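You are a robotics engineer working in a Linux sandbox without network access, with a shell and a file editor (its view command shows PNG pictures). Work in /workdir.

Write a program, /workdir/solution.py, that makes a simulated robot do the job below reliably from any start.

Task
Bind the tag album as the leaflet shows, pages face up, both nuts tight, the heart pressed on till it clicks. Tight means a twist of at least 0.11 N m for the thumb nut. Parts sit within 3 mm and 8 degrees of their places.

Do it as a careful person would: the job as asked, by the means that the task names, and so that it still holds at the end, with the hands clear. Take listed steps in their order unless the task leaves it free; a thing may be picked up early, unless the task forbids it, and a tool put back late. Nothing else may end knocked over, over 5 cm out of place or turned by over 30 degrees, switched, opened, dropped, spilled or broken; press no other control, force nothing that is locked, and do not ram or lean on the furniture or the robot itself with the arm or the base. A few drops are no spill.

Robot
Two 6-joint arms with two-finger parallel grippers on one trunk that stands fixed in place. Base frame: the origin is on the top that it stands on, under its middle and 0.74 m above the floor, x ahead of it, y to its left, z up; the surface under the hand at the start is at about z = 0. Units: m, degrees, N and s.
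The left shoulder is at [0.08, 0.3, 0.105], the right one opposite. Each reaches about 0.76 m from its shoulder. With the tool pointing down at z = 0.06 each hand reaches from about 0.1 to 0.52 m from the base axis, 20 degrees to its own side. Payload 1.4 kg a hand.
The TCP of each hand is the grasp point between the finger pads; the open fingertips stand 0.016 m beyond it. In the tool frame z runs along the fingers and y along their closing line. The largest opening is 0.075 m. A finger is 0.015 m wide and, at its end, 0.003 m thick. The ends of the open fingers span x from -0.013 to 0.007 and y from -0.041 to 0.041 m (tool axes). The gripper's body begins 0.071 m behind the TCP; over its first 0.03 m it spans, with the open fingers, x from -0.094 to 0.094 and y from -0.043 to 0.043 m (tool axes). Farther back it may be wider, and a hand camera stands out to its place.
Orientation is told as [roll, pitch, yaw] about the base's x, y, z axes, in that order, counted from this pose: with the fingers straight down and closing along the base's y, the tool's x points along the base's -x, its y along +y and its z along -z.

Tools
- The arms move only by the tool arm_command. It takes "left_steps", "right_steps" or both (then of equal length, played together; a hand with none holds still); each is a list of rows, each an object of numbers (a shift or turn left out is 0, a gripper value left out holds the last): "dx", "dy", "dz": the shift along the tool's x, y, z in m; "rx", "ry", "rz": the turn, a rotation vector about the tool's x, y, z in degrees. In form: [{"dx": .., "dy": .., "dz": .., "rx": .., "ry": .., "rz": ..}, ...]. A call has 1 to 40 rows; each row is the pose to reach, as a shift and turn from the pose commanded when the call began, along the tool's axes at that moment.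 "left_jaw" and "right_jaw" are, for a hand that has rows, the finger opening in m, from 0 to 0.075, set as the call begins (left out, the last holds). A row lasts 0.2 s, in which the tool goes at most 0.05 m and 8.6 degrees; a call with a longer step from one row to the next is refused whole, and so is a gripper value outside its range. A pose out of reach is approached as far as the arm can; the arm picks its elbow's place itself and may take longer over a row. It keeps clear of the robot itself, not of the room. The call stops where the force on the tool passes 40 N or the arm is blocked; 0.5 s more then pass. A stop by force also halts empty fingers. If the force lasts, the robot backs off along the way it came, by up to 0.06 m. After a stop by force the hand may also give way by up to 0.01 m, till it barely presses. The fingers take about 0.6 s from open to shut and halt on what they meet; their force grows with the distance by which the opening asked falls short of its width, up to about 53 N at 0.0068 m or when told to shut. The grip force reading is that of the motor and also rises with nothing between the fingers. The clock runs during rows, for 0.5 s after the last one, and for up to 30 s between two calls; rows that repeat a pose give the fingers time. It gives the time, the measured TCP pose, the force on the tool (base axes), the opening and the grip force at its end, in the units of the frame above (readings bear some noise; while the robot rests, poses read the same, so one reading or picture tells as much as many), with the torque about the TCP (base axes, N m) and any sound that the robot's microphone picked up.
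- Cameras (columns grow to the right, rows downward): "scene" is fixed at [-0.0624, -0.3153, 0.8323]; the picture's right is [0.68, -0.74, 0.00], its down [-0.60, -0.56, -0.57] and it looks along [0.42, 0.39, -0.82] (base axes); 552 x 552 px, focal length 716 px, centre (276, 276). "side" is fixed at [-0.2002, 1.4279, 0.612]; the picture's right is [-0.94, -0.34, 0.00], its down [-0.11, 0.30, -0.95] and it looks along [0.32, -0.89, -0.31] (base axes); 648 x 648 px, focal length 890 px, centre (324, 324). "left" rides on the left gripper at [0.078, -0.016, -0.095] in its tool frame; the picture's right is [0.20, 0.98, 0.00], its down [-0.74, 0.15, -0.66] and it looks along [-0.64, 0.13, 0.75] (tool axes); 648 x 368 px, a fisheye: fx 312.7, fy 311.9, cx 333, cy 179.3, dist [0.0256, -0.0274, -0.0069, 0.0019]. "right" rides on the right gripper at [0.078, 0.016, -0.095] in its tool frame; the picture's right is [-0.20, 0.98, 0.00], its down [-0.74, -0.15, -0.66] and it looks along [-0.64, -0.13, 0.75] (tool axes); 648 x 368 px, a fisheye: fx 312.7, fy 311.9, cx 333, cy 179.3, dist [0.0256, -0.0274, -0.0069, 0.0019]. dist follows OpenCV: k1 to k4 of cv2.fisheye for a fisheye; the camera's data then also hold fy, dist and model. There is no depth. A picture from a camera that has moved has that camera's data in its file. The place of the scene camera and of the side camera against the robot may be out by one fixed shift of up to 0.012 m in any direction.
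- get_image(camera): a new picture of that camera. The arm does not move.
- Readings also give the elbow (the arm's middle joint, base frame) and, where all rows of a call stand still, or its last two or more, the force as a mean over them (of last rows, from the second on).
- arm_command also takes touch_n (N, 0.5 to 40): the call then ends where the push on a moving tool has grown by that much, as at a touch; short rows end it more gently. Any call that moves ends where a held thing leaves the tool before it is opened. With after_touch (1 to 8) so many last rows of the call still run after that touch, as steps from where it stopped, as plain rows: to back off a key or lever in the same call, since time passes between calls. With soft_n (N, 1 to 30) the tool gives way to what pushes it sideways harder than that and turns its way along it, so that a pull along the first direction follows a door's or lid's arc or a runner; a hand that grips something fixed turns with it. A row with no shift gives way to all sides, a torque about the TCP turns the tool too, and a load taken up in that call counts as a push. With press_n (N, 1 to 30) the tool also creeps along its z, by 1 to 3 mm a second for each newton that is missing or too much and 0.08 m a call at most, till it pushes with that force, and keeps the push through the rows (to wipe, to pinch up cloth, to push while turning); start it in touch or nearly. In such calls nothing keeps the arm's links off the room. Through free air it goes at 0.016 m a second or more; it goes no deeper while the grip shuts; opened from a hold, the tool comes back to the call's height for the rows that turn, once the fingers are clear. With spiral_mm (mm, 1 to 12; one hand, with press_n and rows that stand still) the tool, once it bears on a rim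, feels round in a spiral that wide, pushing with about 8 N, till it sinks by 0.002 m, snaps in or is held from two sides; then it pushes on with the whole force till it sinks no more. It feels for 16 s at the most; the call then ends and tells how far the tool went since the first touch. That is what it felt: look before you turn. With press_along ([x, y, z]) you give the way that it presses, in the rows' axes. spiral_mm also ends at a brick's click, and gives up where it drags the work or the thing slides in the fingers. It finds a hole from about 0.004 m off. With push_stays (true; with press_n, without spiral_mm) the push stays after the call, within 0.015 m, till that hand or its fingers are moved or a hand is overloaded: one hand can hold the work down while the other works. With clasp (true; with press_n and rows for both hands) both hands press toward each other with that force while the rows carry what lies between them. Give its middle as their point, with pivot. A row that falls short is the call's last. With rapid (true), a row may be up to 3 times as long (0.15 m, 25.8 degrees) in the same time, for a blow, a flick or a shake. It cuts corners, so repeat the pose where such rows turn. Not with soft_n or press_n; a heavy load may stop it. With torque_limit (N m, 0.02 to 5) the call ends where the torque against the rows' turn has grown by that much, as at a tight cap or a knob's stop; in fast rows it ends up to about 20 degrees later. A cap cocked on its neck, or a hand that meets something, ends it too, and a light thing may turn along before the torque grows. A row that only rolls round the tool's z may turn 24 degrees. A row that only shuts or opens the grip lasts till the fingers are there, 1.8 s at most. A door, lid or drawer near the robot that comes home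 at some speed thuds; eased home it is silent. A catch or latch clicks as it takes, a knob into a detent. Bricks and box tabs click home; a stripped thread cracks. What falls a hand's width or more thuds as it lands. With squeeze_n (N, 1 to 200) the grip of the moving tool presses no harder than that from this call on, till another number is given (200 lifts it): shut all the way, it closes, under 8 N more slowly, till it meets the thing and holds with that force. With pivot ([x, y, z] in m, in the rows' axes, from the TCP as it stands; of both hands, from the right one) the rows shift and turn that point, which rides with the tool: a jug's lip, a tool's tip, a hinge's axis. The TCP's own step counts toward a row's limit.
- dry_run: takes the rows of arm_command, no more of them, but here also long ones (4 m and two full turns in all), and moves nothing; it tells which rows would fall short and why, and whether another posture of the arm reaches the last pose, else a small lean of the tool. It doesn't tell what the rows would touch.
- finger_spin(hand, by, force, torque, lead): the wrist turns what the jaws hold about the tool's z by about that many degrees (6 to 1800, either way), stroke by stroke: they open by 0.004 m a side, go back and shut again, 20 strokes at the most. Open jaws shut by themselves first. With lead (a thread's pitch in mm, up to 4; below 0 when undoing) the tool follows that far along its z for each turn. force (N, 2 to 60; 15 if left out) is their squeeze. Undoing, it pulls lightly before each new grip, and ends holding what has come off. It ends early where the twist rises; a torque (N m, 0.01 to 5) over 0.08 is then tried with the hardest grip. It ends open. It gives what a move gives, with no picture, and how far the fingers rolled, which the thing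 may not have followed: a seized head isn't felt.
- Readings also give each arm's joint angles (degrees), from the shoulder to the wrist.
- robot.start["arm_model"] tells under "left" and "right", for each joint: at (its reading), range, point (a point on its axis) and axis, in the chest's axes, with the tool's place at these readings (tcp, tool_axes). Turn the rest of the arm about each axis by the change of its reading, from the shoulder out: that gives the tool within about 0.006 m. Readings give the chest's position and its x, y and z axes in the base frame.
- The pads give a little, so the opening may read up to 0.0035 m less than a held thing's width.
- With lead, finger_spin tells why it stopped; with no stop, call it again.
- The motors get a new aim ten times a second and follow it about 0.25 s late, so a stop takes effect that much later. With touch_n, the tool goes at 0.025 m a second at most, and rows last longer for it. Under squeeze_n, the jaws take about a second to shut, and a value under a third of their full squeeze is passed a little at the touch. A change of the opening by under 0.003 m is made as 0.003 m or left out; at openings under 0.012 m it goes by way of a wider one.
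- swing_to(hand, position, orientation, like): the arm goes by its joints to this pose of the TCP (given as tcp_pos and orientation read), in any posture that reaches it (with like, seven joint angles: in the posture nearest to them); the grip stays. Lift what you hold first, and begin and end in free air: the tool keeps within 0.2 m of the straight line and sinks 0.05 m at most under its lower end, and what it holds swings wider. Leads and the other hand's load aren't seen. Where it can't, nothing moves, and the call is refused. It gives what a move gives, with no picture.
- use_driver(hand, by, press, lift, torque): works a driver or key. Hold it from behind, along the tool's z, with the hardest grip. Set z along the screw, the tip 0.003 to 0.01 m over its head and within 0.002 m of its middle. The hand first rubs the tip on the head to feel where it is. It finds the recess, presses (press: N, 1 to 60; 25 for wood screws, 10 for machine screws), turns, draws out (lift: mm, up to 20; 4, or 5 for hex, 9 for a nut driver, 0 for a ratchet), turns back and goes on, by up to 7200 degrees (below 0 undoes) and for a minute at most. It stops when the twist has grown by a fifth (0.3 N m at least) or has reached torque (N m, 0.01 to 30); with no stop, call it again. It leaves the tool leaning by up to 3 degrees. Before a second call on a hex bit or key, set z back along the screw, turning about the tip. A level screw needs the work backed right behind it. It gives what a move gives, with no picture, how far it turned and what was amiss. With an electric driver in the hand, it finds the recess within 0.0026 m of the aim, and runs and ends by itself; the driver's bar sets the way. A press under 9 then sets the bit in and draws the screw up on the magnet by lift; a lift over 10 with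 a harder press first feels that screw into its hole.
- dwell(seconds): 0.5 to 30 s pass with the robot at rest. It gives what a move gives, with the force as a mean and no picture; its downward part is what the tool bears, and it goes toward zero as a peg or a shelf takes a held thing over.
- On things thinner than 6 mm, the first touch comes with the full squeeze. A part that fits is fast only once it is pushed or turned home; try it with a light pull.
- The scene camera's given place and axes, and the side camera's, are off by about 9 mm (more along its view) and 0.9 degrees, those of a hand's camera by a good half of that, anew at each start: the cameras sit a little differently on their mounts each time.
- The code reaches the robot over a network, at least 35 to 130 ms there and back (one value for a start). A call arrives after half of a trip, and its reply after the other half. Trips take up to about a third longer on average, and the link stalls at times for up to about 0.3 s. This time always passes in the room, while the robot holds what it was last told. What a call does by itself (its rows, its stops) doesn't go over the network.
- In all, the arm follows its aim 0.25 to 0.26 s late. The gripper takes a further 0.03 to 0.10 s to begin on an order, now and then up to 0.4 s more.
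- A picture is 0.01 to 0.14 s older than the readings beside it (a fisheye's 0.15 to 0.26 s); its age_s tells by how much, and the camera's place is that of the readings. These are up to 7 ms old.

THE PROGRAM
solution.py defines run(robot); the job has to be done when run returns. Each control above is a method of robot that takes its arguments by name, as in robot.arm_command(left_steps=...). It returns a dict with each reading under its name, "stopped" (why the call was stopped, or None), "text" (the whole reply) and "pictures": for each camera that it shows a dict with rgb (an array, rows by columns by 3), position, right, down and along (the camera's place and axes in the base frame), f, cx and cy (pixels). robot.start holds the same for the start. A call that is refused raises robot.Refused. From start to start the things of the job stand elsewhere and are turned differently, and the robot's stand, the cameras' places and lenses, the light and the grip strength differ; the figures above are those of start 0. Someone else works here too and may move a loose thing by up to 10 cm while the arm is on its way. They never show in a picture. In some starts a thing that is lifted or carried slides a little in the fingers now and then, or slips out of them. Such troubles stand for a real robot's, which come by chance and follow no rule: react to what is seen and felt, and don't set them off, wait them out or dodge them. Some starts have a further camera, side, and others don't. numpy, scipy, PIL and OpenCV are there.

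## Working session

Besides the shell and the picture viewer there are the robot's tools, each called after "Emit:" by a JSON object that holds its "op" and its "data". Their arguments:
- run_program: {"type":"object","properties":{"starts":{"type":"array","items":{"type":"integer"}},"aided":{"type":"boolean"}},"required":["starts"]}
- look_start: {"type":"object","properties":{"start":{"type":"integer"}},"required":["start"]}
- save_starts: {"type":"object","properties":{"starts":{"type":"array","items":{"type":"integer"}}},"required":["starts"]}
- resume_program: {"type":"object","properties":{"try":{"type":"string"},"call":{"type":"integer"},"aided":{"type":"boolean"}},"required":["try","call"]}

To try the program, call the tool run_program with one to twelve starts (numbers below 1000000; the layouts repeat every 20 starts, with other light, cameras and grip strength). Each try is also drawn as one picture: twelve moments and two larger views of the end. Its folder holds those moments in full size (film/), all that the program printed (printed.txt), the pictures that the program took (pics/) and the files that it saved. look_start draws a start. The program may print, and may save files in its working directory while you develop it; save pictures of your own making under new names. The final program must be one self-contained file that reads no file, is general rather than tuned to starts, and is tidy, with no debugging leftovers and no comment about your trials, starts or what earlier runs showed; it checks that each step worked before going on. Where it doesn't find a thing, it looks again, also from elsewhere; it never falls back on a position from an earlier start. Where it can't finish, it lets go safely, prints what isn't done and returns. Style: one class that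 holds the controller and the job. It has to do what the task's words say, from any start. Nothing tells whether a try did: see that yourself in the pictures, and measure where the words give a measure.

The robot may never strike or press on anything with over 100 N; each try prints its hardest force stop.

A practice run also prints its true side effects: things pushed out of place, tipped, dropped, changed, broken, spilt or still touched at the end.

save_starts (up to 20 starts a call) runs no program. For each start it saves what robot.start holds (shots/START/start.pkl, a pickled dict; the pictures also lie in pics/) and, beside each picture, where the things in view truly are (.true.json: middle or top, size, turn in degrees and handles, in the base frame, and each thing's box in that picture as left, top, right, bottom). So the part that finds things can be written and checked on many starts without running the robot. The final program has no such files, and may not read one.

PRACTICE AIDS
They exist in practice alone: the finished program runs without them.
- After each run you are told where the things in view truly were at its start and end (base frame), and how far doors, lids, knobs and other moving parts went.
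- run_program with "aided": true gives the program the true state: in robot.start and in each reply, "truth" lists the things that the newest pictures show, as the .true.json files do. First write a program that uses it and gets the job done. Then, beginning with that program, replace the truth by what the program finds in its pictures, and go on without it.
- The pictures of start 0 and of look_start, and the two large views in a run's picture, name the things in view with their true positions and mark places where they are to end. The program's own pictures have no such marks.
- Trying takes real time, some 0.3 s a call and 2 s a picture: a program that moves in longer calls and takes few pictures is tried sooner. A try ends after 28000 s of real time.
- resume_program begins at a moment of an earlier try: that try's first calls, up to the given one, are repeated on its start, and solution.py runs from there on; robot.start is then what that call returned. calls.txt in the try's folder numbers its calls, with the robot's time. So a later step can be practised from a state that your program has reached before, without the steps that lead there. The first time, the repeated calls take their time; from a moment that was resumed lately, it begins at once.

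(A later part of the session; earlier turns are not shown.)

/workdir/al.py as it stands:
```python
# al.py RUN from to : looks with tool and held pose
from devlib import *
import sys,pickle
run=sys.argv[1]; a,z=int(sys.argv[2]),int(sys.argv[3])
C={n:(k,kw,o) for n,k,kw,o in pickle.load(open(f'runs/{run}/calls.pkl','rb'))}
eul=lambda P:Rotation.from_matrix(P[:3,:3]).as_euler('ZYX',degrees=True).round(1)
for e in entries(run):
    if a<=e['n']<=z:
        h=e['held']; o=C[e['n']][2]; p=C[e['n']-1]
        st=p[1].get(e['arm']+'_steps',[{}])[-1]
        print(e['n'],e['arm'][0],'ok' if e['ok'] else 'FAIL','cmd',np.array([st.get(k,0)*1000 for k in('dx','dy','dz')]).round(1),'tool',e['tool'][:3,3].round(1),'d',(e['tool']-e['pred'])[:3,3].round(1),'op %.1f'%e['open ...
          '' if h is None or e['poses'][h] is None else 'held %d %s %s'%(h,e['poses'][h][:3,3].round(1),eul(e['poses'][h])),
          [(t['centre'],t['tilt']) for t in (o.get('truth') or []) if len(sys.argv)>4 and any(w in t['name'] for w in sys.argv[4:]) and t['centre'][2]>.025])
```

Emit:
{"op": "run_program", "data": {"starts": [21,22,24,27,35,37,38,39,51,53,54,46]}}

```text
start 21: the program ran to its end; ended at 939 s after 402 calls; force stops 0; side effects: none; picture: runs/044_start21/film.png
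truly, at the start (base frame, m): spine strip middle [0.257, 0.005, 0.021], turned 0.0 degrees; album page middle [0.327, 0.32, 0.022], turned -90.0 degrees; spine strip middle [0.257, -0.041, 0.021], turned 0.0 degrees; album page middle [0.227, 0.32, 0.022], turned -90.0 degrees; spine strip middle [0.257, -0.087, 0.021], turned 0.0 degrees; album page middle [0.422, 0.32, 0.022], turned -90.0 degrees; spine strip middle [0.257, -0.133, 0.021], turned 0.0 degrees; album front cover middle [0.417, -0.075, 0.023], turned -90.0 degrees; thumb nut middle [0.349, 0.005, 0.017], turned -72.0 degrees; thumb nut middle [0.432, 0.22, 0.017], turned -85.0 degrees; heart brad middle [0.363, 0.215, 0.018], turned 8.0 degrees; folded teal t-shirt middle [0.282, -0.284, 0.03], turned -89.0 degrees; folded teal t-shirt middle [0.288, -0.279, 0.01], turned -91.0 degrees; album kit board middle [0.322, 0.12, 0.01], turned -90.0 degrees; album back cover middle [0.287, 0.12, 0.029], turned -90.0 degrees; album leaflet middle [0.595, 0.162, 0.133], turned -90.0 degrees
truly, at the end (base frame, m): spine strip middle [0.307, 0.12, 0.015], turned -90.0 degrees; album page middle [0.287, 0.12, 0.021], turned -90.0 degrees; spine strip middle [0.307, 0.119, 0.022], turned -90.0 degrees; album page middle [0.288, 0.119, 0.027], turned -90.0 degrees; spine strip middle [0.306, 0.12, 0.029], turned -91.0 degrees; album page middle [0.288, 0.12, 0.034], turned -90.0 degrees; spine strip middle [0.306, 0.12, 0.036], turned -90.0 degrees; album front cover middle [0.287, 0.119, 0.042], turned -90.0 degrees; thumb nut middle [0.349, 0.005, 0.017], turned -72.0 degrees; thumb nut middle [0.378, 0.232, 0.017], turned -133.0 degrees; heart brad middle [0.356, 0.212, 0.018], turned 18.0 degrees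; folded teal t-shirt middle [0.282, -0.284, 0.03], turned -89.0 degrees; yellow t-shirt middle [0.314, 0.533, 0.037], its own corners (two of the hem, then the upper outer ends) [[0.328, 0.484, 0.005], [0.268, 0.502, 0.006], [0.227, 0.531, 0.005], [0.327, 0.568, 0.006]], the middle of its top edge [0.268, 0.515, 0.051], 18% lying open; folded teal t-shirt middle [0.288, -0.279, 0.01], turned -91.0 degrees; t-shirt basket middle [0.302, 0.53, 0.033], turned 0.0 degrees; album back cover middle [0.287, 0.12, 0.029], turned -90.0 degrees
Setback: the left arm was stopped: stopped in row 12 (left hand): the held thing left the tool; the commanded 
Setback: the thumb nut is not where it was seen [283].
Setback: the thumb nut is not where it was seen [295].
Setback: the thumb nut is not where it was seen [308].
Setback: the thumb nut is not where it was seen [316].
Setback: the thumb nut is not where it was seen [330].
Setback: the thumb nut is not where it was seen [339].
Stopping: the thumb nut could not be put in its place [400].
Not in place: thumb nut, thumb nut, heart.
cpu 117.033164128 t 938.7

start 22: the program ran to its end; ended at 1732 s after 630 calls; force stops 0; side effects: none; picture: runs/044_start22/film.png
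truly, at the start (base frame, m): spine strip middle [0.207, 0.055, 0.021], turned 0.0 degrees; album page middle [0.277, 0.37, 0.022], turned -90.0 degrees; spine strip middle [0.207, 0.009, 0.021], turned 0.0 degrees; album page middle [0.177, 0.37, 0.022], turned -90.0 degrees; spine strip middle [0.207, -0.037, 0.021], turned 0.0 degrees; album page middle [0.372, 0.37, 0.022], turned -90.0 degrees; spine strip middle [0.207, -0.083, 0.021], turned 0.0 degrees; album front cover middle [0.367, -0.025, 0.023], turned -90.0 degrees; thumb nut middle [0.303, 0.108, 0.017], turned 170.0 degrees; thumb nut middle [0.37, 0.224, 0.017], turned 163.0 degrees; heart brad middle [0.376, 0.106, 0.018], turned 38.0 degrees; folded teal t-shirt middle [0.232, -0.234, 0.03], turned -89.0 degrees; folded teal t-shirt middle [0.238, -0.229, 0.01], turned -91.0 degrees; album kit board middle [0.272, 0.17, 0.01], turned -90.0 degrees; album leaflet middle [0.545, 0.135, 0.133], turned -88.0 degrees; album back cover middle [0.237, 0.17, 0.029], turned -90.0 degrees
truly, at the end (base frame, m): album page middle [0.237, 0.169, 0.021], turned -91.0 degrees; spine strip middle [0.256, 0.169, 0.022], turned -91.0 degrees; album page middle [0.237, 0.169, 0.028], turned -91.0 degrees; spine strip middle [0.256, 0.169, 0.029], turned -91.0 degrees; album page middle [0.237, 0.169, 0.035], turned -91.0 degrees; spine strip middle [0.256, 0.169, 0.036], turned -91.0 degrees; album front cover middle [0.237, 0.169, 0.043], turned -91.0 degrees; thumb nut middle [0.256, 0.13, 0.047], turned 163.0 degrees; thumb nut middle [0.256, 0.21, 0.047], turned -173.0 degrees; heart brad middle [0.376, 0.106, 0.018], turned 38.0 degrees; folded teal t-shirt middle [0.232, -0.234, 0.03], turned -89.0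 degrees; folded teal t-shirt middle [0.238, -0.229, 0.01], turned -91.0 degrees; yellow t-shirt middle [0.264, 0.583, 0.037], its own corners (two of the hem, then the upper outer ends) [[0.278, 0.534, 0.005], [0.218, 0.552, 0.006], [0.177, 0.581, 0.005], [0.277, 0.618, 0.006]], the middle of its top edge [0.218, 0.565, 0.051], 18% lying open; t-shirt basket middle [0.252, 0.58, 0.033], turned 0.0 degrees; album back cover middle [0.237, 0.17, 0.029], turned -91.0 degrees; album kit board middle [0.272, 0.17, 0.01], turned -90.0 degrees
Setback: the left arm was stopped: stopped in row 15 (left hand): the held thing left the tool; the commanded 
Setback: the left arm was stopped: stopped in row 8 (left hand): the held thing left the tool; the commanded p
Setback: the heart is not where it was seen [537].
Setback: the heart is not where it was seen [549].
Setback: the heart is not where it was seen [557].
Setback: the heart is not where it was seen [565].
Setback: the heart is not where it was seen [573].
Stopping: the heart could not be put in its place [629].
Not in place: heart.
cpu 210.356600021 t 1732.2

start 24: the program ran to its end; ended at 1429 s after 647 calls; force stops 1, the hardest at 42 N; side effects: none; picture: runs/044_start24/film.png
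truly, at the start (base frame, m): spine strip middle [0.207, 0.005, 0.021], turned 0.0 degrees; album page middle [0.277, 0.32, 0.022], turned -90.0 degrees; spine strip middle [0.207, -0.041, 0.021], turned 0.0 degrees; album page middle [0.177, 0.32, 0.022], turned -90.0 degrees; spine strip middle [0.207, -0.087, 0.021], turned 0.0 degrees; album page middle [0.372, 0.32, 0.022], turned -90.0 degrees; spine strip middle [0.207, -0.133, 0.021], turned 0.0 degrees; album front cover middle [0.367, -0.075, 0.023], turned -90.0 degrees; thumb nut middle [0.336, 0.147, 0.017], turned 89.0 degrees; thumb nut middle [0.311, 0.101, 0.017], turned 81.0 degrees; heart brad middle [0.409, 0.044, 0.018], turned 2.0 degrees; folded teal t-shirt middle [0.232, -0.284, 0.03], turned -89.0 degrees; folded teal t-shirt middle [0.238, -0.279, 0.01], turned -91.0 degrees; album leaflet middle [0.549, 0.112, 0.133], turned -89.0 degrees; album kit board middle [0.272, 0.12, 0.01], turned -90.0 degrees; album back cover middle [0.237, 0.12, 0.029], turned -90.0 degrees
truly, at the end (base frame, m): spine strip middle [0.257, 0.12, 0.015], turned -90.0 degrees; album page middle [0.238, 0.121, 0.021], turned -90.0 degrees; spine strip middle [0.257, 0.12, 0.022], turned -90.0 degrees; album page middle [0.237, 0.12, 0.028], turned -90.0 degrees; spine strip middle [0.257, 0.12, 0.029], turned -90.0 degrees; album page middle [0.238, 0.121, 0.035], turned -90.0 degrees; spine strip middle [0.256, 0.12, 0.036], turned 90.0 degrees; album front cover middle [0.238, 0.12, 0.043], turned -90.0 degrees; thumb nut middle [0.257, 0.08, 0.047], turned 61.0 degrees; thumb nut middle [0.257, 0.16, 0.047], turned 121.0 degrees; heart brad middle [0.23, 0.089, 0.049], turned -91.0 degrees; folded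 teal t-shirt middle [0.232, -0.284, 0.03], turned -89.0 degrees; yellow t-shirt middle [0.264, 0.533, 0.037], its own corners (two of the hem, then the upper outer ends) [[0.278, 0.484, 0.005], [0.218, 0.502, 0.006], [0.177, 0.531, 0.005], [0.277, 0.568, 0.006]], the middle of its top edge [0.218, 0.515, 0.051], 18% lying open; folded teal t-shirt middle [0.238, -0.279, 0.01], turned -91.0 degrees; t-shirt basket middle [0.252, 0.53, 0.033], turned 0.0 degrees; album back cover middle [0.238, 0.12, 0.029], turned -90.0 degrees
PRESS 626 heart (np.float64(0.37164656692213893), np.float64(4.223659067213738))
The album is bound.
cpu 78.572969116 t 1428.5

start 27: the program ran to its end; ended at 1585 s after 668 calls; force stops 0; side effects: none; picture: runs/044_start27/film.png
truly, at the start (base frame, m): spine strip middle [0.307, -0.095, 0.021], turned 0.0 degrees; album page middle [0.377, 0.22, 0.022], turned -90.0 degrees; spine strip middle [0.307, -0.141, 0.021], turned 0.0 degrees; album page middle [0.277, 0.22, 0.022], turned -90.0 degrees; spine strip middle [0.307, -0.187, 0.021], turned 0.0 degrees; album page middle [0.472, 0.22, 0.022], turned -90.0 degrees; spine strip middle [0.307, -0.233, 0.021], turned 0.0 degrees; album front cover middle [0.467, -0.175, 0.023], turned -90.0 degrees; thumb nut middle [0.506, 0.001, 0.017], turned -163.0 degrees; thumb nut middle [0.5, 0.092, 0.017], turned -81.0 degrees; heart brad middle [0.407, -0.073, 0.018], turned 151.0 degrees; folded teal t-shirt middle [0.332, -0.384, 0.03], turned -89.0 degrees; folded teal t-shirt middle [0.338, -0.379, 0.01], turned -91.0 degrees; yellow t-shirt middle [0.364, 0.433, 0.037], its own corners (two of the hem, then the upper outer ends) [[0.378, 0.384,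 0.005], [0.318, 0.402, 0.006], [0.277, 0.431, 0.005], [0.377, 0.468, 0.006]], the middle of its top edge [0.318, 0.415, 0.051], 18% lying open; t-shirt basket middle [0.352, 0.43, 0.033], turned 0.0 degrees; album kit board middle [0.372, 0.02, 0.01], turned -90.0 degrees
truly, at the end (base frame, m): spine strip middle [0.356, 0.02, 0.015], turned -91.0 degrees; album page middle [0.337, 0.02, 0.021], turned -91.0 degrees; spine strip middle [0.356, 0.021, 0.022], turned 90.0 degrees; album page middle [0.337, 0.02, 0.028], turned -90.0 degrees; spine strip middle [0.356, 0.02, 0.029], turned 90.0 degrees; album page middle [0.337, 0.02, 0.035], turned -91.0 degrees; spine strip middle [0.356, 0.02, 0.036], turned 89.0 degrees; album front cover middle [0.337, 0.021, 0.043], turned -91.0 degrees; thumb nut middle [0.356, 0.06, 0.047], turned -146.0 degrees; thumb nut middle [0.356, -0.02, 0.047], turned -45.0 degrees; heart brad middle [0.329, -0.01, 0.049], turned -90.0 degrees; folded teal t-shirt middle [0.332, -0.384, 0.03], turned -89.0 degrees; yellow t-shirt middle [0.364, 0.433, 0.037], its own corners (two of the hem, then the upper outer ends) [[0.378, 0.384, 0.005], [0.318, 0.402, 0.006], [0.277, 0.431, 0.005], [0.377, 0.468, 0.006]], the middle of its top edge [0.318, 0.415, 0.051], 18% lying open; folded teal t-shirt middle [0.338, -0.379, 0.01], turned -91.0 degrees; t-shirt basket middle [0.352, 0.43, 0.033], turned 0.0 degrees; red tape gun middle [0.161, 0.72, 0.029], turned 0.0 degrees
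The album is bound.
cpu 85.49266654 t 1584.7

start 35: the program ran to its end; ended at 1805 s after 800 calls; force stops 0; side effects: none; picture: runs/044_start35/film.png
truly, at the start (base frame, m): spine strip middle [0.257, -0.145, 0.021], turned 0.0 degrees; album page middle [0.327, 0.17, 0.022], turned -90.0 degrees; spine strip middle [0.257, -0.191, 0.021], turned 0.0 degrees; album page middle [0.227, 0.17, 0.022], turned -90.0 degrees; spine strip middle [0.257, -0.237, 0.021], turned 0.0 degrees; album page middle [0.422, 0.17, 0.022], turned -90.0 degrees; spine strip middle [0.257, -0.283, 0.021], turned 0.0 degrees; album front cover middle [0.417, -0.225, 0.023], turned -90.0 degrees; thumb nut middle [0.47, -0.176, 0.017], turned -83.0 degrees; thumb nut middle [0.308, 0.07, 0.017], turned 51.0 degrees; heart brad middle [0.396, 0.016, 0.018], turned -144.0 degrees; yellow t-shirt middle [0.314, 0.383, 0.037], its own corners (two of the hem, then the upper outer ends) [[0.328, 0.334, 0.005], [0.268, 0.352, 0.006], [0.227, 0.381, 0.005], [0.327, 0.418, 0.006]], the middle of its top edge [0.268, 0.365, 0.051], 18% lying open; t-shirt basket middle [0.302, 0.38, 0.033], turned 0.0 degrees; folded teal t-shirt middle [0.282, -0.434, 0.03], turned -89.0 degrees; folded teal t-shirt middle [0.288, -0.429, 0.01], turned -91.0 degrees; album kit board middle [0.322, -0.03, 0.01], turned -90.0 degrees
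truly, at the end (base frame, m): spine strip middle [0.306, -0.03, 0.015], turned 90.0 degrees; album page middle [0.287, -0.029, 0.021], turned -90.0 degrees; spine strip middle [0.306, -0.03, 0.022], turned 90.0 degrees; album page middle [0.288, -0.029, 0.028], turned -90.0 degrees; spine strip middle [0.306, -0.03, 0.029], turned 90.0 degrees; album page middle [0.287, -0.029, 0.035], turned -90.0 degrees; spine strip middle [0.306, -0.029, 0.036], turned 90.0 degrees; album front cover middle [0.287, -0.029, 0.043], turned -90.0 degrees; thumb nut middle [0.306, -0.07, 0.047], turned -92.0 degrees; thumb nut middle [0.306, 0.01, 0.047], turned 72.0 degrees; heart brad middle [0.279, -0.06, 0.049], turned -90.0 degrees; yellow t-shirt middle [0.314, 0.383, 0.037], its own corners (two of the hem, then the upper outer ends) [[0.328, 0.334, 0.005], [0.268, 0.352, 0.006], [0.227, 0.381, 0.005], [0.327, 0.418, 0.006]], the middle of its top edge [0.268, 0.365, 0.051], 18% lying open; folded teal t-shirt middle [0.282, -0.434, 0.03], turned -89.0 degrees; t-shirt basket middle [0.302, 0.38, 0.033], turned 0.0 degrees; folded teal t-shirt middle [0.288, -0.429, 0.01], turned -91.0 degrees; album back cover middle [0.287, -0.03, 0.029], turned -90.0 degrees
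Setback: the front cover catches on the posts [306].
Setback: the front cover catches on the posts [378].
The album is bound.
cpu 92.642262677 t 1805.2

start 37: the program ran to its end; ended at 1383 s after 590 calls; force stops 0; side effects: none; picture: runs/044_start37/film.png
truly, at the start (base frame, m): spine strip middle [0.207, -0.095, 0.021], turned 0.0 degrees; album page middle [0.277, 0.22, 0.022], turned -90.0 degrees; spine strip middle [0.207, -0.141, 0.021], turned 0.0 degrees; album page middle [0.177, 0.22, 0.022], turned -90.0 degrees; spine strip middle [0.207, -0.187, 0.021], turned 0.0 degrees; album page middle [0.372, 0.22, 0.022], turned -90.0 degrees; spine strip middle [0.207, -0.233, 0.021], turned 0.0 degrees; album front cover middle [0.367, -0.175, 0.023], turned -90.0 degrees; thumb nut middle [0.274, 0.124, 0.017], turned 45.0 degrees; thumb nut middle [0.384, 0.071, 0.017], turned -171.0 degrees; heart brad middle [0.297, -0.179, 0.018], turned -84.0 degrees; yellow t-shirt middle [0.264, 0.433, 0.037], its own corners (two of the hem, then the upper outer ends) [[0.278, 0.384, 0.005], [0.218, 0.402, 0.006], [0.177, 0.431, 0.005], [0.277, 0.468, 0.006]], the middle of its top edge [0.218, 0.415, 0.051], 18% lying open; folded teal t-shirt middle [0.232, -0.384, 0.03], turned -89.0 degrees; folded teal t-shirt middle [0.238, -0.379, 0.01], turned -91.0 degrees; t-shirt basket middle [0.252, 0.43, 0.033], turned 0.0 degrees; album leaflet middle [0.543, 0.033, 0.133], turned -91.0 degrees
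truly, at the end (base frame, m): spine strip middle [0.256, 0.02, 0.015], turned 89.0 degrees; album page middle [0.237, 0.02, 0.021], turned -91.0 degrees; spine strip middle [0.256, 0.02, 0.022], turned 89.0 degrees; album page middle [0.237, 0.02, 0.028], turned -91.0 degrees; spine strip middle [0.256, 0.02, 0.029], turned 89.0 degrees; album page middle [0.237, 0.019, 0.035], turned -91.0 degrees; spine strip middle [0.256, 0.02, 0.036], turned 89.0 degrees; album front cover middle [0.237, 0.02, 0.043], turned -91.0 degrees; thumb nut middle [0.256, -0.02, 0.047], turned 50.0 degrees; thumb nut middle [0.256, 0.06, 0.047], turned 177.0 degrees; heart brad middle [0.228, -0.01, 0.049], turned -91.0 degrees; yellow t-shirt middle [0.264, 0.433, 0.037], its own corners (two of the hem, then the upper outer ends) [[0.278, 0.384, 0.005], [0.218, 0.402, 0.006], [0.177, 0.431, 0.005], [0.277, 0.468, 0.006]], the middle of its top edge [0.218, 0.415, 0.051], 18% lying open; folded teal t-shirt middle [0.232, -0.384, 0.03], turned -89.0 degrees; t-shirt basket middle [0.252, 0.43, 0.033], turned 0.0 degrees; folded teal t-shirt middle [0.238, -0.379, 0.01], turned -91.0 degrees; album back cover middle [0.237, 0.02, 0.029], turned -90.0 degrees
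The album is bound.
cpu 67.669832811 t 1383.3

start 38: the program ran to its end; ended at 1502 s after 616 calls; force stops 0; side effects: none; picture: runs/044_start38/film.png
truly, at the start (base frame, m): spine strip middle [0.257, -0.095, 0.021], turned 0.0 degrees; album page middle [0.327, 0.22, 0.022], turned -90.0 degrees; spine strip middle [0.257, -0.141, 0.021], turned 0.0 degrees; album page middle [0.227, 0.22, 0.022], turned -90.0 degrees; spine strip middle [0.257, -0.187, 0.021], turned 0.0 degrees; album page middle [0.422, 0.22, 0.022], turned -90.0 degrees; spine strip middle [0.257, -0.233, 0.021], turned 0.0 degrees; album front cover middle [0.417, -0.175, 0.023], turned -90.0 degrees; thumb nut middle [0.384, 0.045, 0.017], turned -135.0 degrees; thumb nut middle [0.45, -0.021, 0.017], turned 137.0 degrees; heart brad middle [0.331, 0.129, 0.018], turned -146.0 degrees; folded teal t-shirt middle [0.282, -0.384, 0.03], turned -89.0 degrees; yellow t-shirt middle [0.314, 0.433, 0.037], its own corners (two of the hem, then the upper outer ends) [[0.328, 0.384, 0.005], [0.268, 0.402, 0.006], [0.227, 0.431, 0.005], [0.327, 0.468, 0.006]], the middle of its top edge [0.268, 0.415, 0.051], 18% lying open; folded teal t-shirt middle [0.288, -0.379, 0.01], turned -91.0 degrees; t-shirt basket middle [0.302, 0.43, 0.033], turned 0.0 degrees; album kit board middle [0.322, 0.02, 0.01], turned -90.0 degrees
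truly, at the end (base frame, m): spine strip middle [0.307, 0.02, 0.015], turned 90.0 degrees; album page middle [0.287, 0.02, 0.021], turned -90.0 degrees; spine strip middle [0.306, 0.02, 0.022], turned 90.0 degrees; album page middle [0.288, 0.02, 0.028], turned -90.0 degrees; spine strip middle [0.306, 0.02, 0.029], turned 90.0 degrees; album page middle [0.287, 0.02, 0.035], turned -90.0 degrees; spine strip middle [0.306, 0.02, 0.036], turned 90.0 degrees; album front cover middle [0.287, 0.02, 0.043], turned -91.0 degrees; thumb nut middle [0.306, 0.06, 0.047], turned -130.0 degrees; thumb nut middle [0.306, -0.02, 0.047], turned 161.0 degrees; heart brad middle [0.279, -0.011, 0.049], turned -90.0 degrees; folded teal t-shirt middle [0.282, -0.384, 0.03], turned -89.0 degrees; yellow t-shirt middle [0.314, 0.433, 0.037], its own corners (two of the hem, then the upper outer ends) [[0.328, 0.384, 0.005], [0.268, 0.402, 0.006], [0.227, 0.431, 0.005], [0.327, 0.468, 0.006]], the middle of its top edge [0.268, 0.415, 0.051], 18% lying open; folded teal t-shirt middle [0.288, -0.379, 0.01], turned -91.0 degrees; t-shirt basket middle [0.302, 0.43, 0.033], turned 0.0 degrees; red tape gun middle [0.111, 0.72, 0.029], turned 0.0 degrees
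The album is bound.
cpu 73.199668964 t 1501.9

start 39: the program ran to its end; ended at 1394 s after 592 calls; force stops 0; side effects: none; picture: runs/044_start39/film.png
truly, at the start (base frame, m): spine strip middle [0.257, 0.055, 0.021], turned 0.0 degrees; album page middle [0.327, 0.37, 0.022], turned -90.0 degrees; spine strip middle [0.257, 0.009, 0.021], turned 0.0 degrees; album page middle [0.227, 0.37, 0.022], turned -90.0 degrees; spine strip middle [0.257, -0.037, 0.021], turned 0.0 degrees; album page middle [0.422, 0.37, 0.022], turned -90.0 degrees; spine strip middle [0.257, -0.083, 0.021], turned 0.0 degrees; album front cover middle [0.417, -0.025, 0.023], turned -90.0 degrees; thumb nut middle [0.422, 0.07, 0.017], turned -108.0 degrees; thumb nut middle [0.318, 0.252, 0.017], turned -173.0 degrees; heart brad middle [0.343, 0.113, 0.018], turned 123.0 degrees; folded teal t-shirt middle [0.282, -0.234, 0.03], turned -89.0 degrees; folded teal t-shirt middle [0.288, -0.229, 0.01], turned -91.0 degrees; album kit board middle [0.322, 0.17, 0.01], turned -90.0 degrees; album back cover middle [0.287, 0.17, 0.029], turned -90.0 degrees; album leaflet middle [0.593, 0.098, 0.133], turned -89.0 degrees
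truly, at the end (base frame, m): spine strip middle [0.306, 0.17, 0.015], turned -90.0 degrees; album page middle [0.287, 0.17, 0.021], turned -90.0 degrees; spine strip middle [0.306, 0.17, 0.022], turned -90.0 degrees; album page middle [0.287, 0.169, 0.028], turned -90.0 degrees; spine strip middle [0.306, 0.17, 0.029], turned -90.0 degrees; album page middle [0.287, 0.169, 0.035], turned -90.0 degrees; spine strip middle [0.306, 0.169, 0.036], turned -90.0 degrees; album front cover middle [0.287, 0.17, 0.043], turned -90.0 degrees; thumb nut middle [0.306, 0.21, 0.047], turned -82.0 degrees; thumb nut middle [0.306, 0.13, 0.047], turned 17.0 degrees; heart brad middle [0.279, 0.139, 0.049], turned -89.0 degrees; folded teal t-shirt middle [0.282, -0.234, 0.03], turned -89.0 degrees; folded teal t-shirt middle [0.288, -0.229, 0.01], turned -91.0 degrees; yellow t-shirt middle [0.314, 0.583, 0.037], its own corners (two of the hem, then the upper outer ends) [[0.328, 0.534, 0.005], [0.268, 0.552, 0.006], [0.227, 0.581, 0.005], [0.327, 0.618, 0.006]], the middle of its top edge [0.268, 0.565, 0.051], 18% lying open; t-shirt basket middle [0.302, 0.58, 0.033], turned 0.0 degrees; album back cover middle [0.287, 0.17, 0.029], turned -90.0 degrees
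The album is bound.
cpu 71.6547614 t 1393.6

start 51: the program ran to its end; ended at 1545 s after 627 calls; force stops 0; side effects: none; picture: runs/044_start51/film.png
truly, at the start (base frame, m): spine strip middle [0.307, 0.005, 0.021], turned 0.0 degrees; album page middle [0.377, 0.32, 0.022], turned -90.0 degrees; spine strip middle [0.307, -0.041, 0.021], turned 0.0 degrees; album page middle [0.277, 0.32, 0.022], turned -90.0 degrees; spine strip middle [0.307, -0.087, 0.021], turned 0.0 degrees; album page middle [0.472, 0.32, 0.022], turned -90.0 degrees; spine strip middle [0.307, -0.133, 0.021], turned 0.0 degrees; album front cover middle [0.467, -0.075, 0.023], turned -90.0 degrees; thumb nut middle [0.418, 0.219, 0.017], turned -30.0 degrees; thumb nut middle [0.506, 0.045, 0.017], turned -68.0 degrees; heart brad middle [0.406, -0.055, 0.018], turned -150.0 degrees; folded teal t-shirt middle [0.332, -0.284, 0.03], turned -89.0 degrees; folded teal t-shirt middle [0.338, -0.279, 0.01], turned -91.0 degrees; album kit board middle [0.372, 0.12, 0.01], turned -90.0 degrees; album back cover middle [0.337, 0.12, 0.029], turned -90.0 degrees; yellow t-shirt middle [0.364, 0.533, 0.037], its own corners (two of the hem, then the upper outer ends) [[0.378, 0.484, 0.005], [0.318, 0.502, 0.006], [0.277, 0.531, 0.005], [0.377, 0.568, 0.006]], the middle of its top edge [0.318, 0.515, 0.051], 18% lying open
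truly, at the end (base frame, m): spine strip middle [0.356, 0.12, 0.015], turned -90.0 degrees; album page middle [0.338, 0.121, 0.021], turned -91.0 degrees; spine strip middle [0.356, 0.12, 0.022], turned -90.0 degrees; album page middle [0.338, 0.12, 0.028], turned -90.0 degrees; spine strip middle [0.356, 0.12, 0.029], turned -90.0 degrees; album page middle [0.338, 0.12, 0.035], turned -90.0 degrees; spine strip middle [0.356, 0.12, 0.036], turned -91.0 degrees; album front cover middle [0.338, 0.12, 0.043], turned -91.0 degrees; thumb nut middle [0.357, 0.16, 0.047], turned -11.0 degrees; thumb nut middle [0.356, 0.08, 0.047], turned -33.0 degrees; heart brad middle [0.329, 0.089, 0.049], turned -89.0 degrees; folded teal t-shirt middle [0.332, -0.284, 0.03], turned -89.0 degrees; folded teal t-shirt middle [0.338, -0.279, 0.01], turned -91.0 degrees; yellow t-shirt middle [0.364, 0.533, 0.037], its own corners (two of the hem, then the upper outer ends) [[0.378, 0.484, 0.005], [0.318, 0.502, 0.006], [0.277, 0.531, 0.005], [0.377, 0.568, 0.006]], the middle of its top edge [0.318, 0.515, 0.051], 18% lying open; t-shirt basket middle [0.352, 0.53, 0.033], turned 0.0 degrees; album back cover middle [0.337, 0.12, 0.029], turned -90.0 degrees
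Setback: the spine strip catches on the posts [189].
The album is bound.
cpu 80.991367945 t 1545.3

start 53: the program ran to its end; ended at 1550 s after 641 calls; force stops 0; side effects: none; picture: runs/044_start53/film.png
truly, at the start (base frame, m): spine strip middle [0.257, -0.045, 0.021], turned 0.0 degrees; album page middle [0.327, 0.27, 0.022], turned -90.0 degrees; spine strip middle [0.257, -0.091, 0.021], turned 0.0 degrees; album page middle [0.227, 0.27, 0.022], turned -90.0 degrees; spine strip middle [0.257, -0.137, 0.021], turned 0.0 degrees; album page middle [0.422, 0.27, 0.022], turned -90.0 degrees; spine strip middle [0.257, -0.183, 0.021], turned 0.0 degrees; album front cover middle [0.417, -0.125, 0.023], turned -90.0 degrees; thumb nut middle [0.345, -0.084, 0.017], turned -150.0 degrees; thumb nut middle [0.423, 0.1, 0.017], turned 111.0 degrees; heart brad middle [0.383, 0.087, 0.018], turned -80.0 degrees; folded teal t-shirt middle [0.282, -0.334, 0.03], turned -89.0 degrees; folded teal t-shirt middle [0.288, -0.329, 0.01], turned -91.0 degrees; yellow t-shirt middle [0.314, 0.483, 0.037], its own corners (two of the hem, then the upper outer ends) [[0.328, 0.434, 0.005], [0.268, 0.452, 0.006], [0.227, 0.481, 0.005], [0.327, 0.518, 0.006]], the middle of its top edge [0.268, 0.465, 0.051], 18% lying open; t-shirt basket middle [0.302, 0.48, 0.033], turned 0.0 degrees; album kit board middle [0.322, 0.07, 0.01], turned -90.0 degrees
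truly, at the end (base frame, m): spine strip middle [0.306, 0.07, 0.015], turned -90.0 degrees; album page middle [0.287, 0.07, 0.021], turned -90.0 degrees; spine strip middle [0.306, 0.07, 0.022], turned -90.0 degrees; album page middle [0.287, 0.071, 0.028], turned -90.0 degrees; spine strip middle [0.306, 0.07, 0.029], turned 90.0 degrees; album page middle [0.287, 0.07, 0.035], turned -90.0 degrees; spine strip middle [0.306, 0.07, 0.036], turned 89.0 degrees; album front cover middle [0.287, 0.07, 0.043], turned -90.0 degrees; thumb nut middle [0.306, 0.03, 0.047], turned -116.0 degrees; thumb nut middle [0.306, 0.11, 0.047], turned 118.0 degrees; heart brad middle [0.279, 0.039, 0.049], turned -89.0 degrees; folded teal t-shirt middle [0.282, -0.334, 0.03], turned -89.0 degrees; yellow t-shirt middle [0.314, 0.483, 0.037], its own corners (two of the hem, then the upper outer ends) [[0.328, 0.434, 0.005], [0.268, 0.452, 0.006], [0.227, 0.481, 0.005], [0.327, 0.518, 0.006]], the middle of its top edge [0.268, 0.465, 0.051], 18% lying open; folded teal t-shirt middle [0.288, -0.329, 0.01], turned -91.0 degrees; t-shirt basket middle [0.302, 0.48, 0.033], turned 0.0 degrees; album back cover middle [0.287, 0.07, 0.029], turned -90.0 degrees
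Setback: the right arm was stopped: stopped in row 6 (right hand): the held thing left the tool; the commanded
The album is bound.
cpu 80.789690318 t 1549.6

start 54: the program ran to its end; ended at 1551 s after 654 calls; force stops 0; side effects: none; picture: runs/044_start54/film.png
truly, at the start (base frame, m): spine strip middle [0.307, 0.005, 0.021], turned 0.0 degrees; album page middle [0.377, 0.32, 0.022], turned -90.0 degrees; spine strip middle [0.307, -0.041, 0.021], turned 0.0 degrees; album page middle [0.277, 0.32, 0.022], turned -90.0 degrees; spine strip middle [0.307, -0.087, 0.021], turned 0.0 degrees; album page middle [0.472, 0.32, 0.022], turned -90.0 degrees; spine strip middle [0.307, -0.133, 0.021], turned 0.0 degrees; album front cover middle [0.467, -0.075, 0.023], turned -90.0 degrees; thumb nut middle [0.39, 0.096, 0.017], turned 5.0 degrees; thumb nut middle [0.511, 0.111, 0.017], turned 96.0 degrees; heart brad middle [0.449, 0.064, 0.018], turned 70.0 degrees; folded teal t-shirt middle [0.332, -0.284, 0.03], turned -89.0 degrees; folded teal t-shirt middle [0.338, -0.279, 0.01], turned -91.0 degrees; album kit board middle [0.372, 0.12, 0.01], turned -90.0 degrees; album back cover middle [0.337, 0.12, 0.029], turned -90.0 degrees; yellow t-shirt middle [0.364, 0.533, 0.037], its own corners (two of the hem, then the upper outer ends) [[0.378, 0.484, 0.005], [0.318, 0.502, 0.006], [0.277, 0.531, 0.005], [0.377, 0.568, 0.006]], the middle of its top edge [0.318, 0.515, 0.051], 18% lying open
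truly, at the end (base frame, m): spine strip middle [0.356, 0.12, 0.015], turned -90.0 degrees; album page middle [0.337, 0.12, 0.021], turned -90.0 degrees; spine strip middle [0.356, 0.12, 0.022], turned -90.0 degrees; album page middle [0.338, 0.12, 0.028], turned -90.0 degrees; spine strip middle [0.356, 0.12, 0.029], turned -90.0 degrees; album page middle [0.338, 0.12, 0.035], turned -90.0 degrees; spine strip middle [0.356, 0.12, 0.036], turned -90.0 degrees; album front cover middle [0.337, 0.12, 0.043], turned -90.0 degrees; thumb nut middle [0.357, 0.16, 0.047], turned 91.0 degrees; thumb nut middle [0.357, 0.08, 0.047], turned -100.0 degrees; heart brad middle [0.329, 0.089, 0.049], turned -92.0 degrees; folded teal t-shirt middle [0.332, -0.284, 0.03], turned -89.0 degrees; folded teal t-shirt middle [0.338, -0.279, 0.01], turned -91.0 degrees; yellow t-shirt middle [0.364, 0.533, 0.037], its own corners (two of the hem, then the upper outer ends) [[0.378, 0.484, 0.005], [0.318, 0.502, 0.006], [0.277, 0.531, 0.005], [0.377, 0.568, 0.006]], the middle of its top edge [0.318, 0.515, 0.051], 18% lying open; t-shirt basket middle [0.352, 0.53, 0.033], turned 0.0 degrees; album back cover middle [0.338, 0.12, 0.029], turned -90.0 degrees
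The album is bound.
cpu 81.928958676 t 1551.1

start 46: the program ran to its end; ended at 1674 s after 716 calls; force stops 0; side effects: none; picture: runs/044_start46/film.png
truly, at the start (base frame, m): spine strip middle [0.307, -0.145, 0.021], turned 0.0 degrees; album page middle [0.377, 0.17, 0.022], turned -90.0 degrees; spine strip middle [0.307, -0.191, 0.021], turned 0.0 degrees; album page middle [0.277, 0.17, 0.022], turned -90.0 degrees; spine strip middle [0.307, -0.237, 0.021], turned 0.0 degrees; album page middle [0.472, 0.17, 0.022], turned -90.0 degrees; spine strip middle [0.307, -0.283, 0.021], turned 0.0 degrees; album front cover middle [0.467, -0.225, 0.023], turned -90.0 degrees; thumb nut middle [0.367, 0.062, 0.017], turned 151.0 degrees; thumb nut middle [0.502, -0.091, 0.017], turned 30.0 degrees; heart brad middle [0.493, -0.045, 0.018], turned 126.0 degrees; yellow t-shirt middle [0.364, 0.383, 0.037], its own corners (two of the hem, then the upper outer ends) [[0.378, 0.334, 0.005], [0.318, 0.352, 0.006], [0.277, 0.381, 0.005], [0.377, 0.418, 0.006]], the middle of its top edge [0.318, 0.365, 0.051], 18% lying open; t-shirt basket middle [0.352, 0.38, 0.033], turned 0.0 degrees; folded teal t-shirt middle [0.332, -0.434, 0.03], turned -89.0 degrees; folded teal t-shirt middle [0.338, -0.429, 0.01], turned -91.0 degrees; album kit board middle [0.372, -0.03, 0.01], turned -90.0 degrees
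truly, at the end (base frame, m): spine strip middle [0.356, -0.03, 0.015], turned 90.0 degrees; album page middle [0.337, -0.03, 0.021], turned -89.0 degrees; spine strip middle [0.356, -0.03, 0.022], turned 90.0 degrees; album page middle [0.337, -0.029, 0.028], turned -90.0 degrees; spine strip middle [0.356, -0.029, 0.029], turned 90.0 degrees; album page middle [0.337, -0.03, 0.035], turned -90.0 degrees; spine strip middle [0.356, -0.03, 0.036], turned 90.0 degrees; album front cover middle [0.337, -0.03, 0.043], turned -90.0 degrees; thumb nut middle [0.356, 0.01, 0.047], turned 157.0 degrees; thumb nut middle [0.356, -0.07, 0.047], turned 80.0 degrees; heart brad middle [0.329, -0.061, 0.049], turned -88.0 degrees; folded teal t-shirt middle [0.332, -0.434, 0.03], turned -89.0 degrees; yellow t-shirt middle [0.364, 0.383, 0.037], its own corners (two of the hem, then the upper outer ends) [[0.378, 0.334, 0.005], [0.318, 0.352, 0.006], [0.277, 0.381, 0.005], [0.377, 0.418, 0.006]], the middle of its top edge [0.318, 0.365, 0.051], 18% lying open; t-shirt basket middle [0.352, 0.38, 0.033], turned 0.0 degrees; folded teal t-shirt middle [0.338, -0.429, 0.01], turned -91.0 degrees; red tape gun middle [0.161, 0.67, 0.029], turned 0.0 degrees
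SHOVE 633 heart
Setback: the heart is out of reach [640].
Setback: the heart is not where it was seen [649].
The album is bound.
cpu 94.227839651 t 1673.7
```

```bash
cd /workdir; sed -n '/== thumb/,$p' runs/044_start21/debug.txt | cut -c1-130 | head -50; sed -n '/== heart/,$p' runs/044_start22/debug.txt | cut -c1-130 | head -24; cat show2.py raw.py
```

```text
== thumb nut call 248 t 581
  search 250 thumb nut (array([110.99, 100.05,   0.  ]), 0, 0)
TAKE 255 thumb nut left 36 [-0.  0. 20.] [-120.    0.    0.] ()
   [267 arm_command] stopped in row 12 (left hand): the held thing left the tool; the commanded pose is now the measured one | lef
Setback: the left arm was stopped: stopped in row 12 (left hand): the held thing left the tool; the commanded pose is now the meas
  search 270 thumb nut (array([ 55.54, 111.43,   0.  ]), 0, 0)
  search 272 thumb nut (array([ 55.53, 111.49,   0.  ]), 0, 0)
TAKE 277 thumb nut left 36 [ 0. -0. 20.] [30.  0.  0.] ()
  search 283 thumb nut None
Setback: the thumb nut is not where it was seen [283].
  search 286 thumb nut (array([ 44.7 , 110.96,  18.57]), 0, 0)
  search 288 thumb nut (array([ 43.77, 110.94,  18.48]), 0, 1)
TAKE 293 thumb nut left 36 [ 0. -0. 20.] [-120.    0.    0.] ()
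  search 295 thumb nut None
Setback: the thumb nut is not where it was seen [295].
  search 297 thumb nut (array([ 55.47, 111.48,   0.  ]), 0, 0)
  search 299 thumb nut (array([ 55.13, 111.7 ,   0.  ]), 0, 0)
TAKE 304 thumb nut left 36 [ 0. -0. 20.] [30.  0.  0.] ()
  search 308 thumb nut None
Setback: the thumb nut is not where it was seen [308].
  search 311 thumb nut (array([ 55.38, 111.28,   0.  ]), 0, 0)
  search 313 thumb nut None
  search 316 thumb nut None
Setback: the thumb nut is not where it was seen [316].
  search 318 thumb nut None
  search 321 thumb nut (array([ 43.51, 109.35,  18.45]), 0, 1)
  search 323 thumb nut (array([ 43.87, 110.79,  18.32]), 0, 1)
TAKE 328 thumb nut left 36 [-0.  0. 20.] [-90.   0.   0.] ()
  search 330 thumb nut (array([ 55.27, 112.13,  -0.  ]), 0, 0)
Setback: the thumb nut is not where it was seen [330].
  search 332 thumb nut (array([ 45.04, 111.11,  18.55]), 0, 0)
TAKE 337 thumb nut left 36 [-0.  0. 20.] [-90.   0.   0.] ()
  search 339 thumb nut (array([ 55.34, 112.74,  -0.  ]), 0, 0)
Setback: the thumb nut is not where it was seen [339].
  search 341 thumb nut (array([ 55.24, 111.47,  -0.  ]), 0, 0)
TAKE 346 thumb nut left 36 [ 0. -0. 20.] [60.  0.  0.] ()
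  search 350 thumb nut None
Setback: the thumb nut is not where it was seen [350].
  search 353 thumb nut (array([ 55.1 , 111.28,  -0.  ]), 0, 0)
  search 355 thumb nut (array([ 44.56, 111.07,  18.56]), 0, 0)
TAKE 360 thumb nut left 36 [-0.  0. 20.] [-60.   0.   0.] ()
  search 362 thumb nut (array([ 55.19, 112.12,   0.  ]), 0, 0)
Setback: the thumb nut is not where it was seen [362].
  search 364 thumb nut (array([ 55.27, 111.48,  -0.  ]), 0, 0)
TAKE 369 thumb nut left 36 [ 0. -0. 20.] [60.  0.  0.] ()
  search 373 thumb nut None
Setback: the thumb nut is not where it was seen [373].
  search 376 thumb nut (array([ 55.3 , 111.45,   0.  ]), 0, 0)
  search 378 thumb nut (array([ 46.4 , 111.03,  18.53]), 0, 0)
TAKE 383 thumb nut left 36 [ 0. -0. 20.] [-60.   0.   0.] ()
== heart call 521 t 1224
  search 523 heart None
  search 526 heart (array([105.11, -64.67,   5.41]), 128, 0)
TAKE 535 heart left 44 [ 1.9 -0.  18.9] [180.  13.   0.] ()
  search 537 heart None
Setback: the heart is not where it was seen [537].
  search 540 heart None
  search 542 heart None
  search 544 heart (array([104.53, -65.52,   4.92]), 126, 5)
  search 546 heart None
  search 549 heart None
Setback: the heart is not where it was seen [549].
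  search 551 heart (array([106.82, -62.39,   3.49]), 130, 2)
  search 554 heart None
  search 557 heart None
Setback: the heart is not where it was seen [557].
  search 559 heart (array([ 99.62, -59.56,   5.36]), -36, 0)
  search 562 heart None
  search 565 heart None
Setback: the heart is not where it was seen [565].
  search 567 heart (array([105.16, -64.33,   5.28]), 129, 0)
  search 570 heart None
  search 573 heart None
Setback: the heart is not where it was seen [573].
# show2.py RUN thing_index n n ... : close-ups (raw and overlay) around one thing or the tool
from devlib import *
import sys
run=sys.argv[1]; ti=int(sys.argv[2]); ns=list(map(int,sys.argv[3:])); E={e['n']:e for e in entries(run)}; o=[]
for n in [n for n in ns if n in E]:
    e=E[n]; v=getview(run,e); b=things(e); t=b.things[ti]
    X=apply(t.pose,[0,0,5]) if t.pose is not None else apply(e['tool'],[0,0,14])
    for im,s in ((None,1),(overlay(v.rgb,v,b.known(),3),3)):
        c=crop(v,X,62,372,im,s).copy(); cv2.putText(c,str(n),(5,20),0,.7,(255,0,0),2); o.append(c)
sheet(o,4)
# raw.py RUN n n ...: raw pictures of looks
from devlib import *
import sys
run=sys.argv[1]; E={e['n']:e for e in entries(run)}; o=[]
for n in [n for n in map(int,sys.argv[2:]) if n in E]:
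    c=getview(run,E[n]).rgb.copy(); cv2.putText(c,str(n),(5,20),0,.7,(255,0,0),2); o.append(c)
sheet(o,2)
```

```bash
cd /workdir; python al.py 044_start21 250 310 | cut -c1-150; python raw.py 044_start21 272 279 281 283 286 288; cp v/a.png v/b.png; python raw.py 044_start22 523 526 537 544 551 557
```

```text
250 l ok cmd [ 51.7 113.2 -79.9] tool [ 85.   96.8 127. ] d [-0.5 -0.9 -0.1] op 75.0  []
257 l ok cmd [-19.3   6.6  83.9] tool [111.9  99.1  44.6] d [1.  0.2 0.1] op 36.1  []
259 l ok cmd [-0.6 -0.3 25. ] tool [110.7  99.6  19. ] d [-0.6 -0.6 -0.4] op 36.1  []
261 l ok cmd [ 0.8  0.5 -0.7] tool [110.7 100.   20.8] d [0.4 0.3 0. ] op 36.1  []
263 l ok cmd [-0.4 -0.2  0.5] tool [110.4 100.2  20.2] d [-0.2  0.6  0. ] op 36.1  []
266 l ok cmd [  0.2  -0.9 -22. ] tool [110.3 100.4  40.5] d [ 0.4 -0.1  0.3] op 19.1 held 13 [110.   99.7  20.3] [-0.  -0.2 -0.1] []
270 l ok cmd [  0.1 -27.3 -33.7] tool [ 49.4 107.2 125.5] d [-0.2 -0.6  0.4] op 74.5  []
272 l ok cmd [18.9 -0.2  0.2] tool [ 31.5 111.2 124.1] d [-0.3 -0.4 -0.2] op 74.5  []
279 l ok cmd [-21.4   3.3  78.8] tool [ 55.8 111.1  46.3] d [-0.1  0.4  0.1] op 37.0  []
281 l ok cmd [-0.3 -1.6 25.6] tool [ 54.6 110.5  21.2] d [-0.3 -0.2  0.2] op 37.0  []
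283 l ok cmd [-0.3 -0.1  0.7] tool [ 54.5 110.8  18.9] d [ 0.1 -0.4  0. ] op 37.0  []
286 l ok cmd [ 21.7  13.2 -32.8] tool [ 29.  109.7 124.8] d [-0.2 -0.  -0.3] op 75.0  []
288 l ok cmd [ 9.  -0.6  0.1] tool [ 20.7 111.1 124.1] d [0.2 0.1 0.4] op 75.0  []
295 l ok cmd [-24.2   3.8  62.6] tool [ 45.  111.1  64.3] d [ 0.8 -0.1  0.5] op 35.9  []
297 l ok cmd [-12.9 -26.4 -60.9] tool [ 20.4 110.6 124.9] d [-0.1 -0.2  0.1] op 75.0  []
299 l ok cmd [-10.3   2.3  -0. ] tool [ 31.3 111.5 124.4] d [-0.1  0.3 -0. ] op 75.0  []
306 l ok cmd [-21.1   3.5  79.1] tool [ 55.4 112.   45.3] d [ 0.1 -0.1 -0.1] op 36.1  []
308 l ok cmd [-0.6 -1.9 25. ] tool [ 55.2 110.9  20.7] d [-0.5  0.1  0.3] op 36.1  []
```

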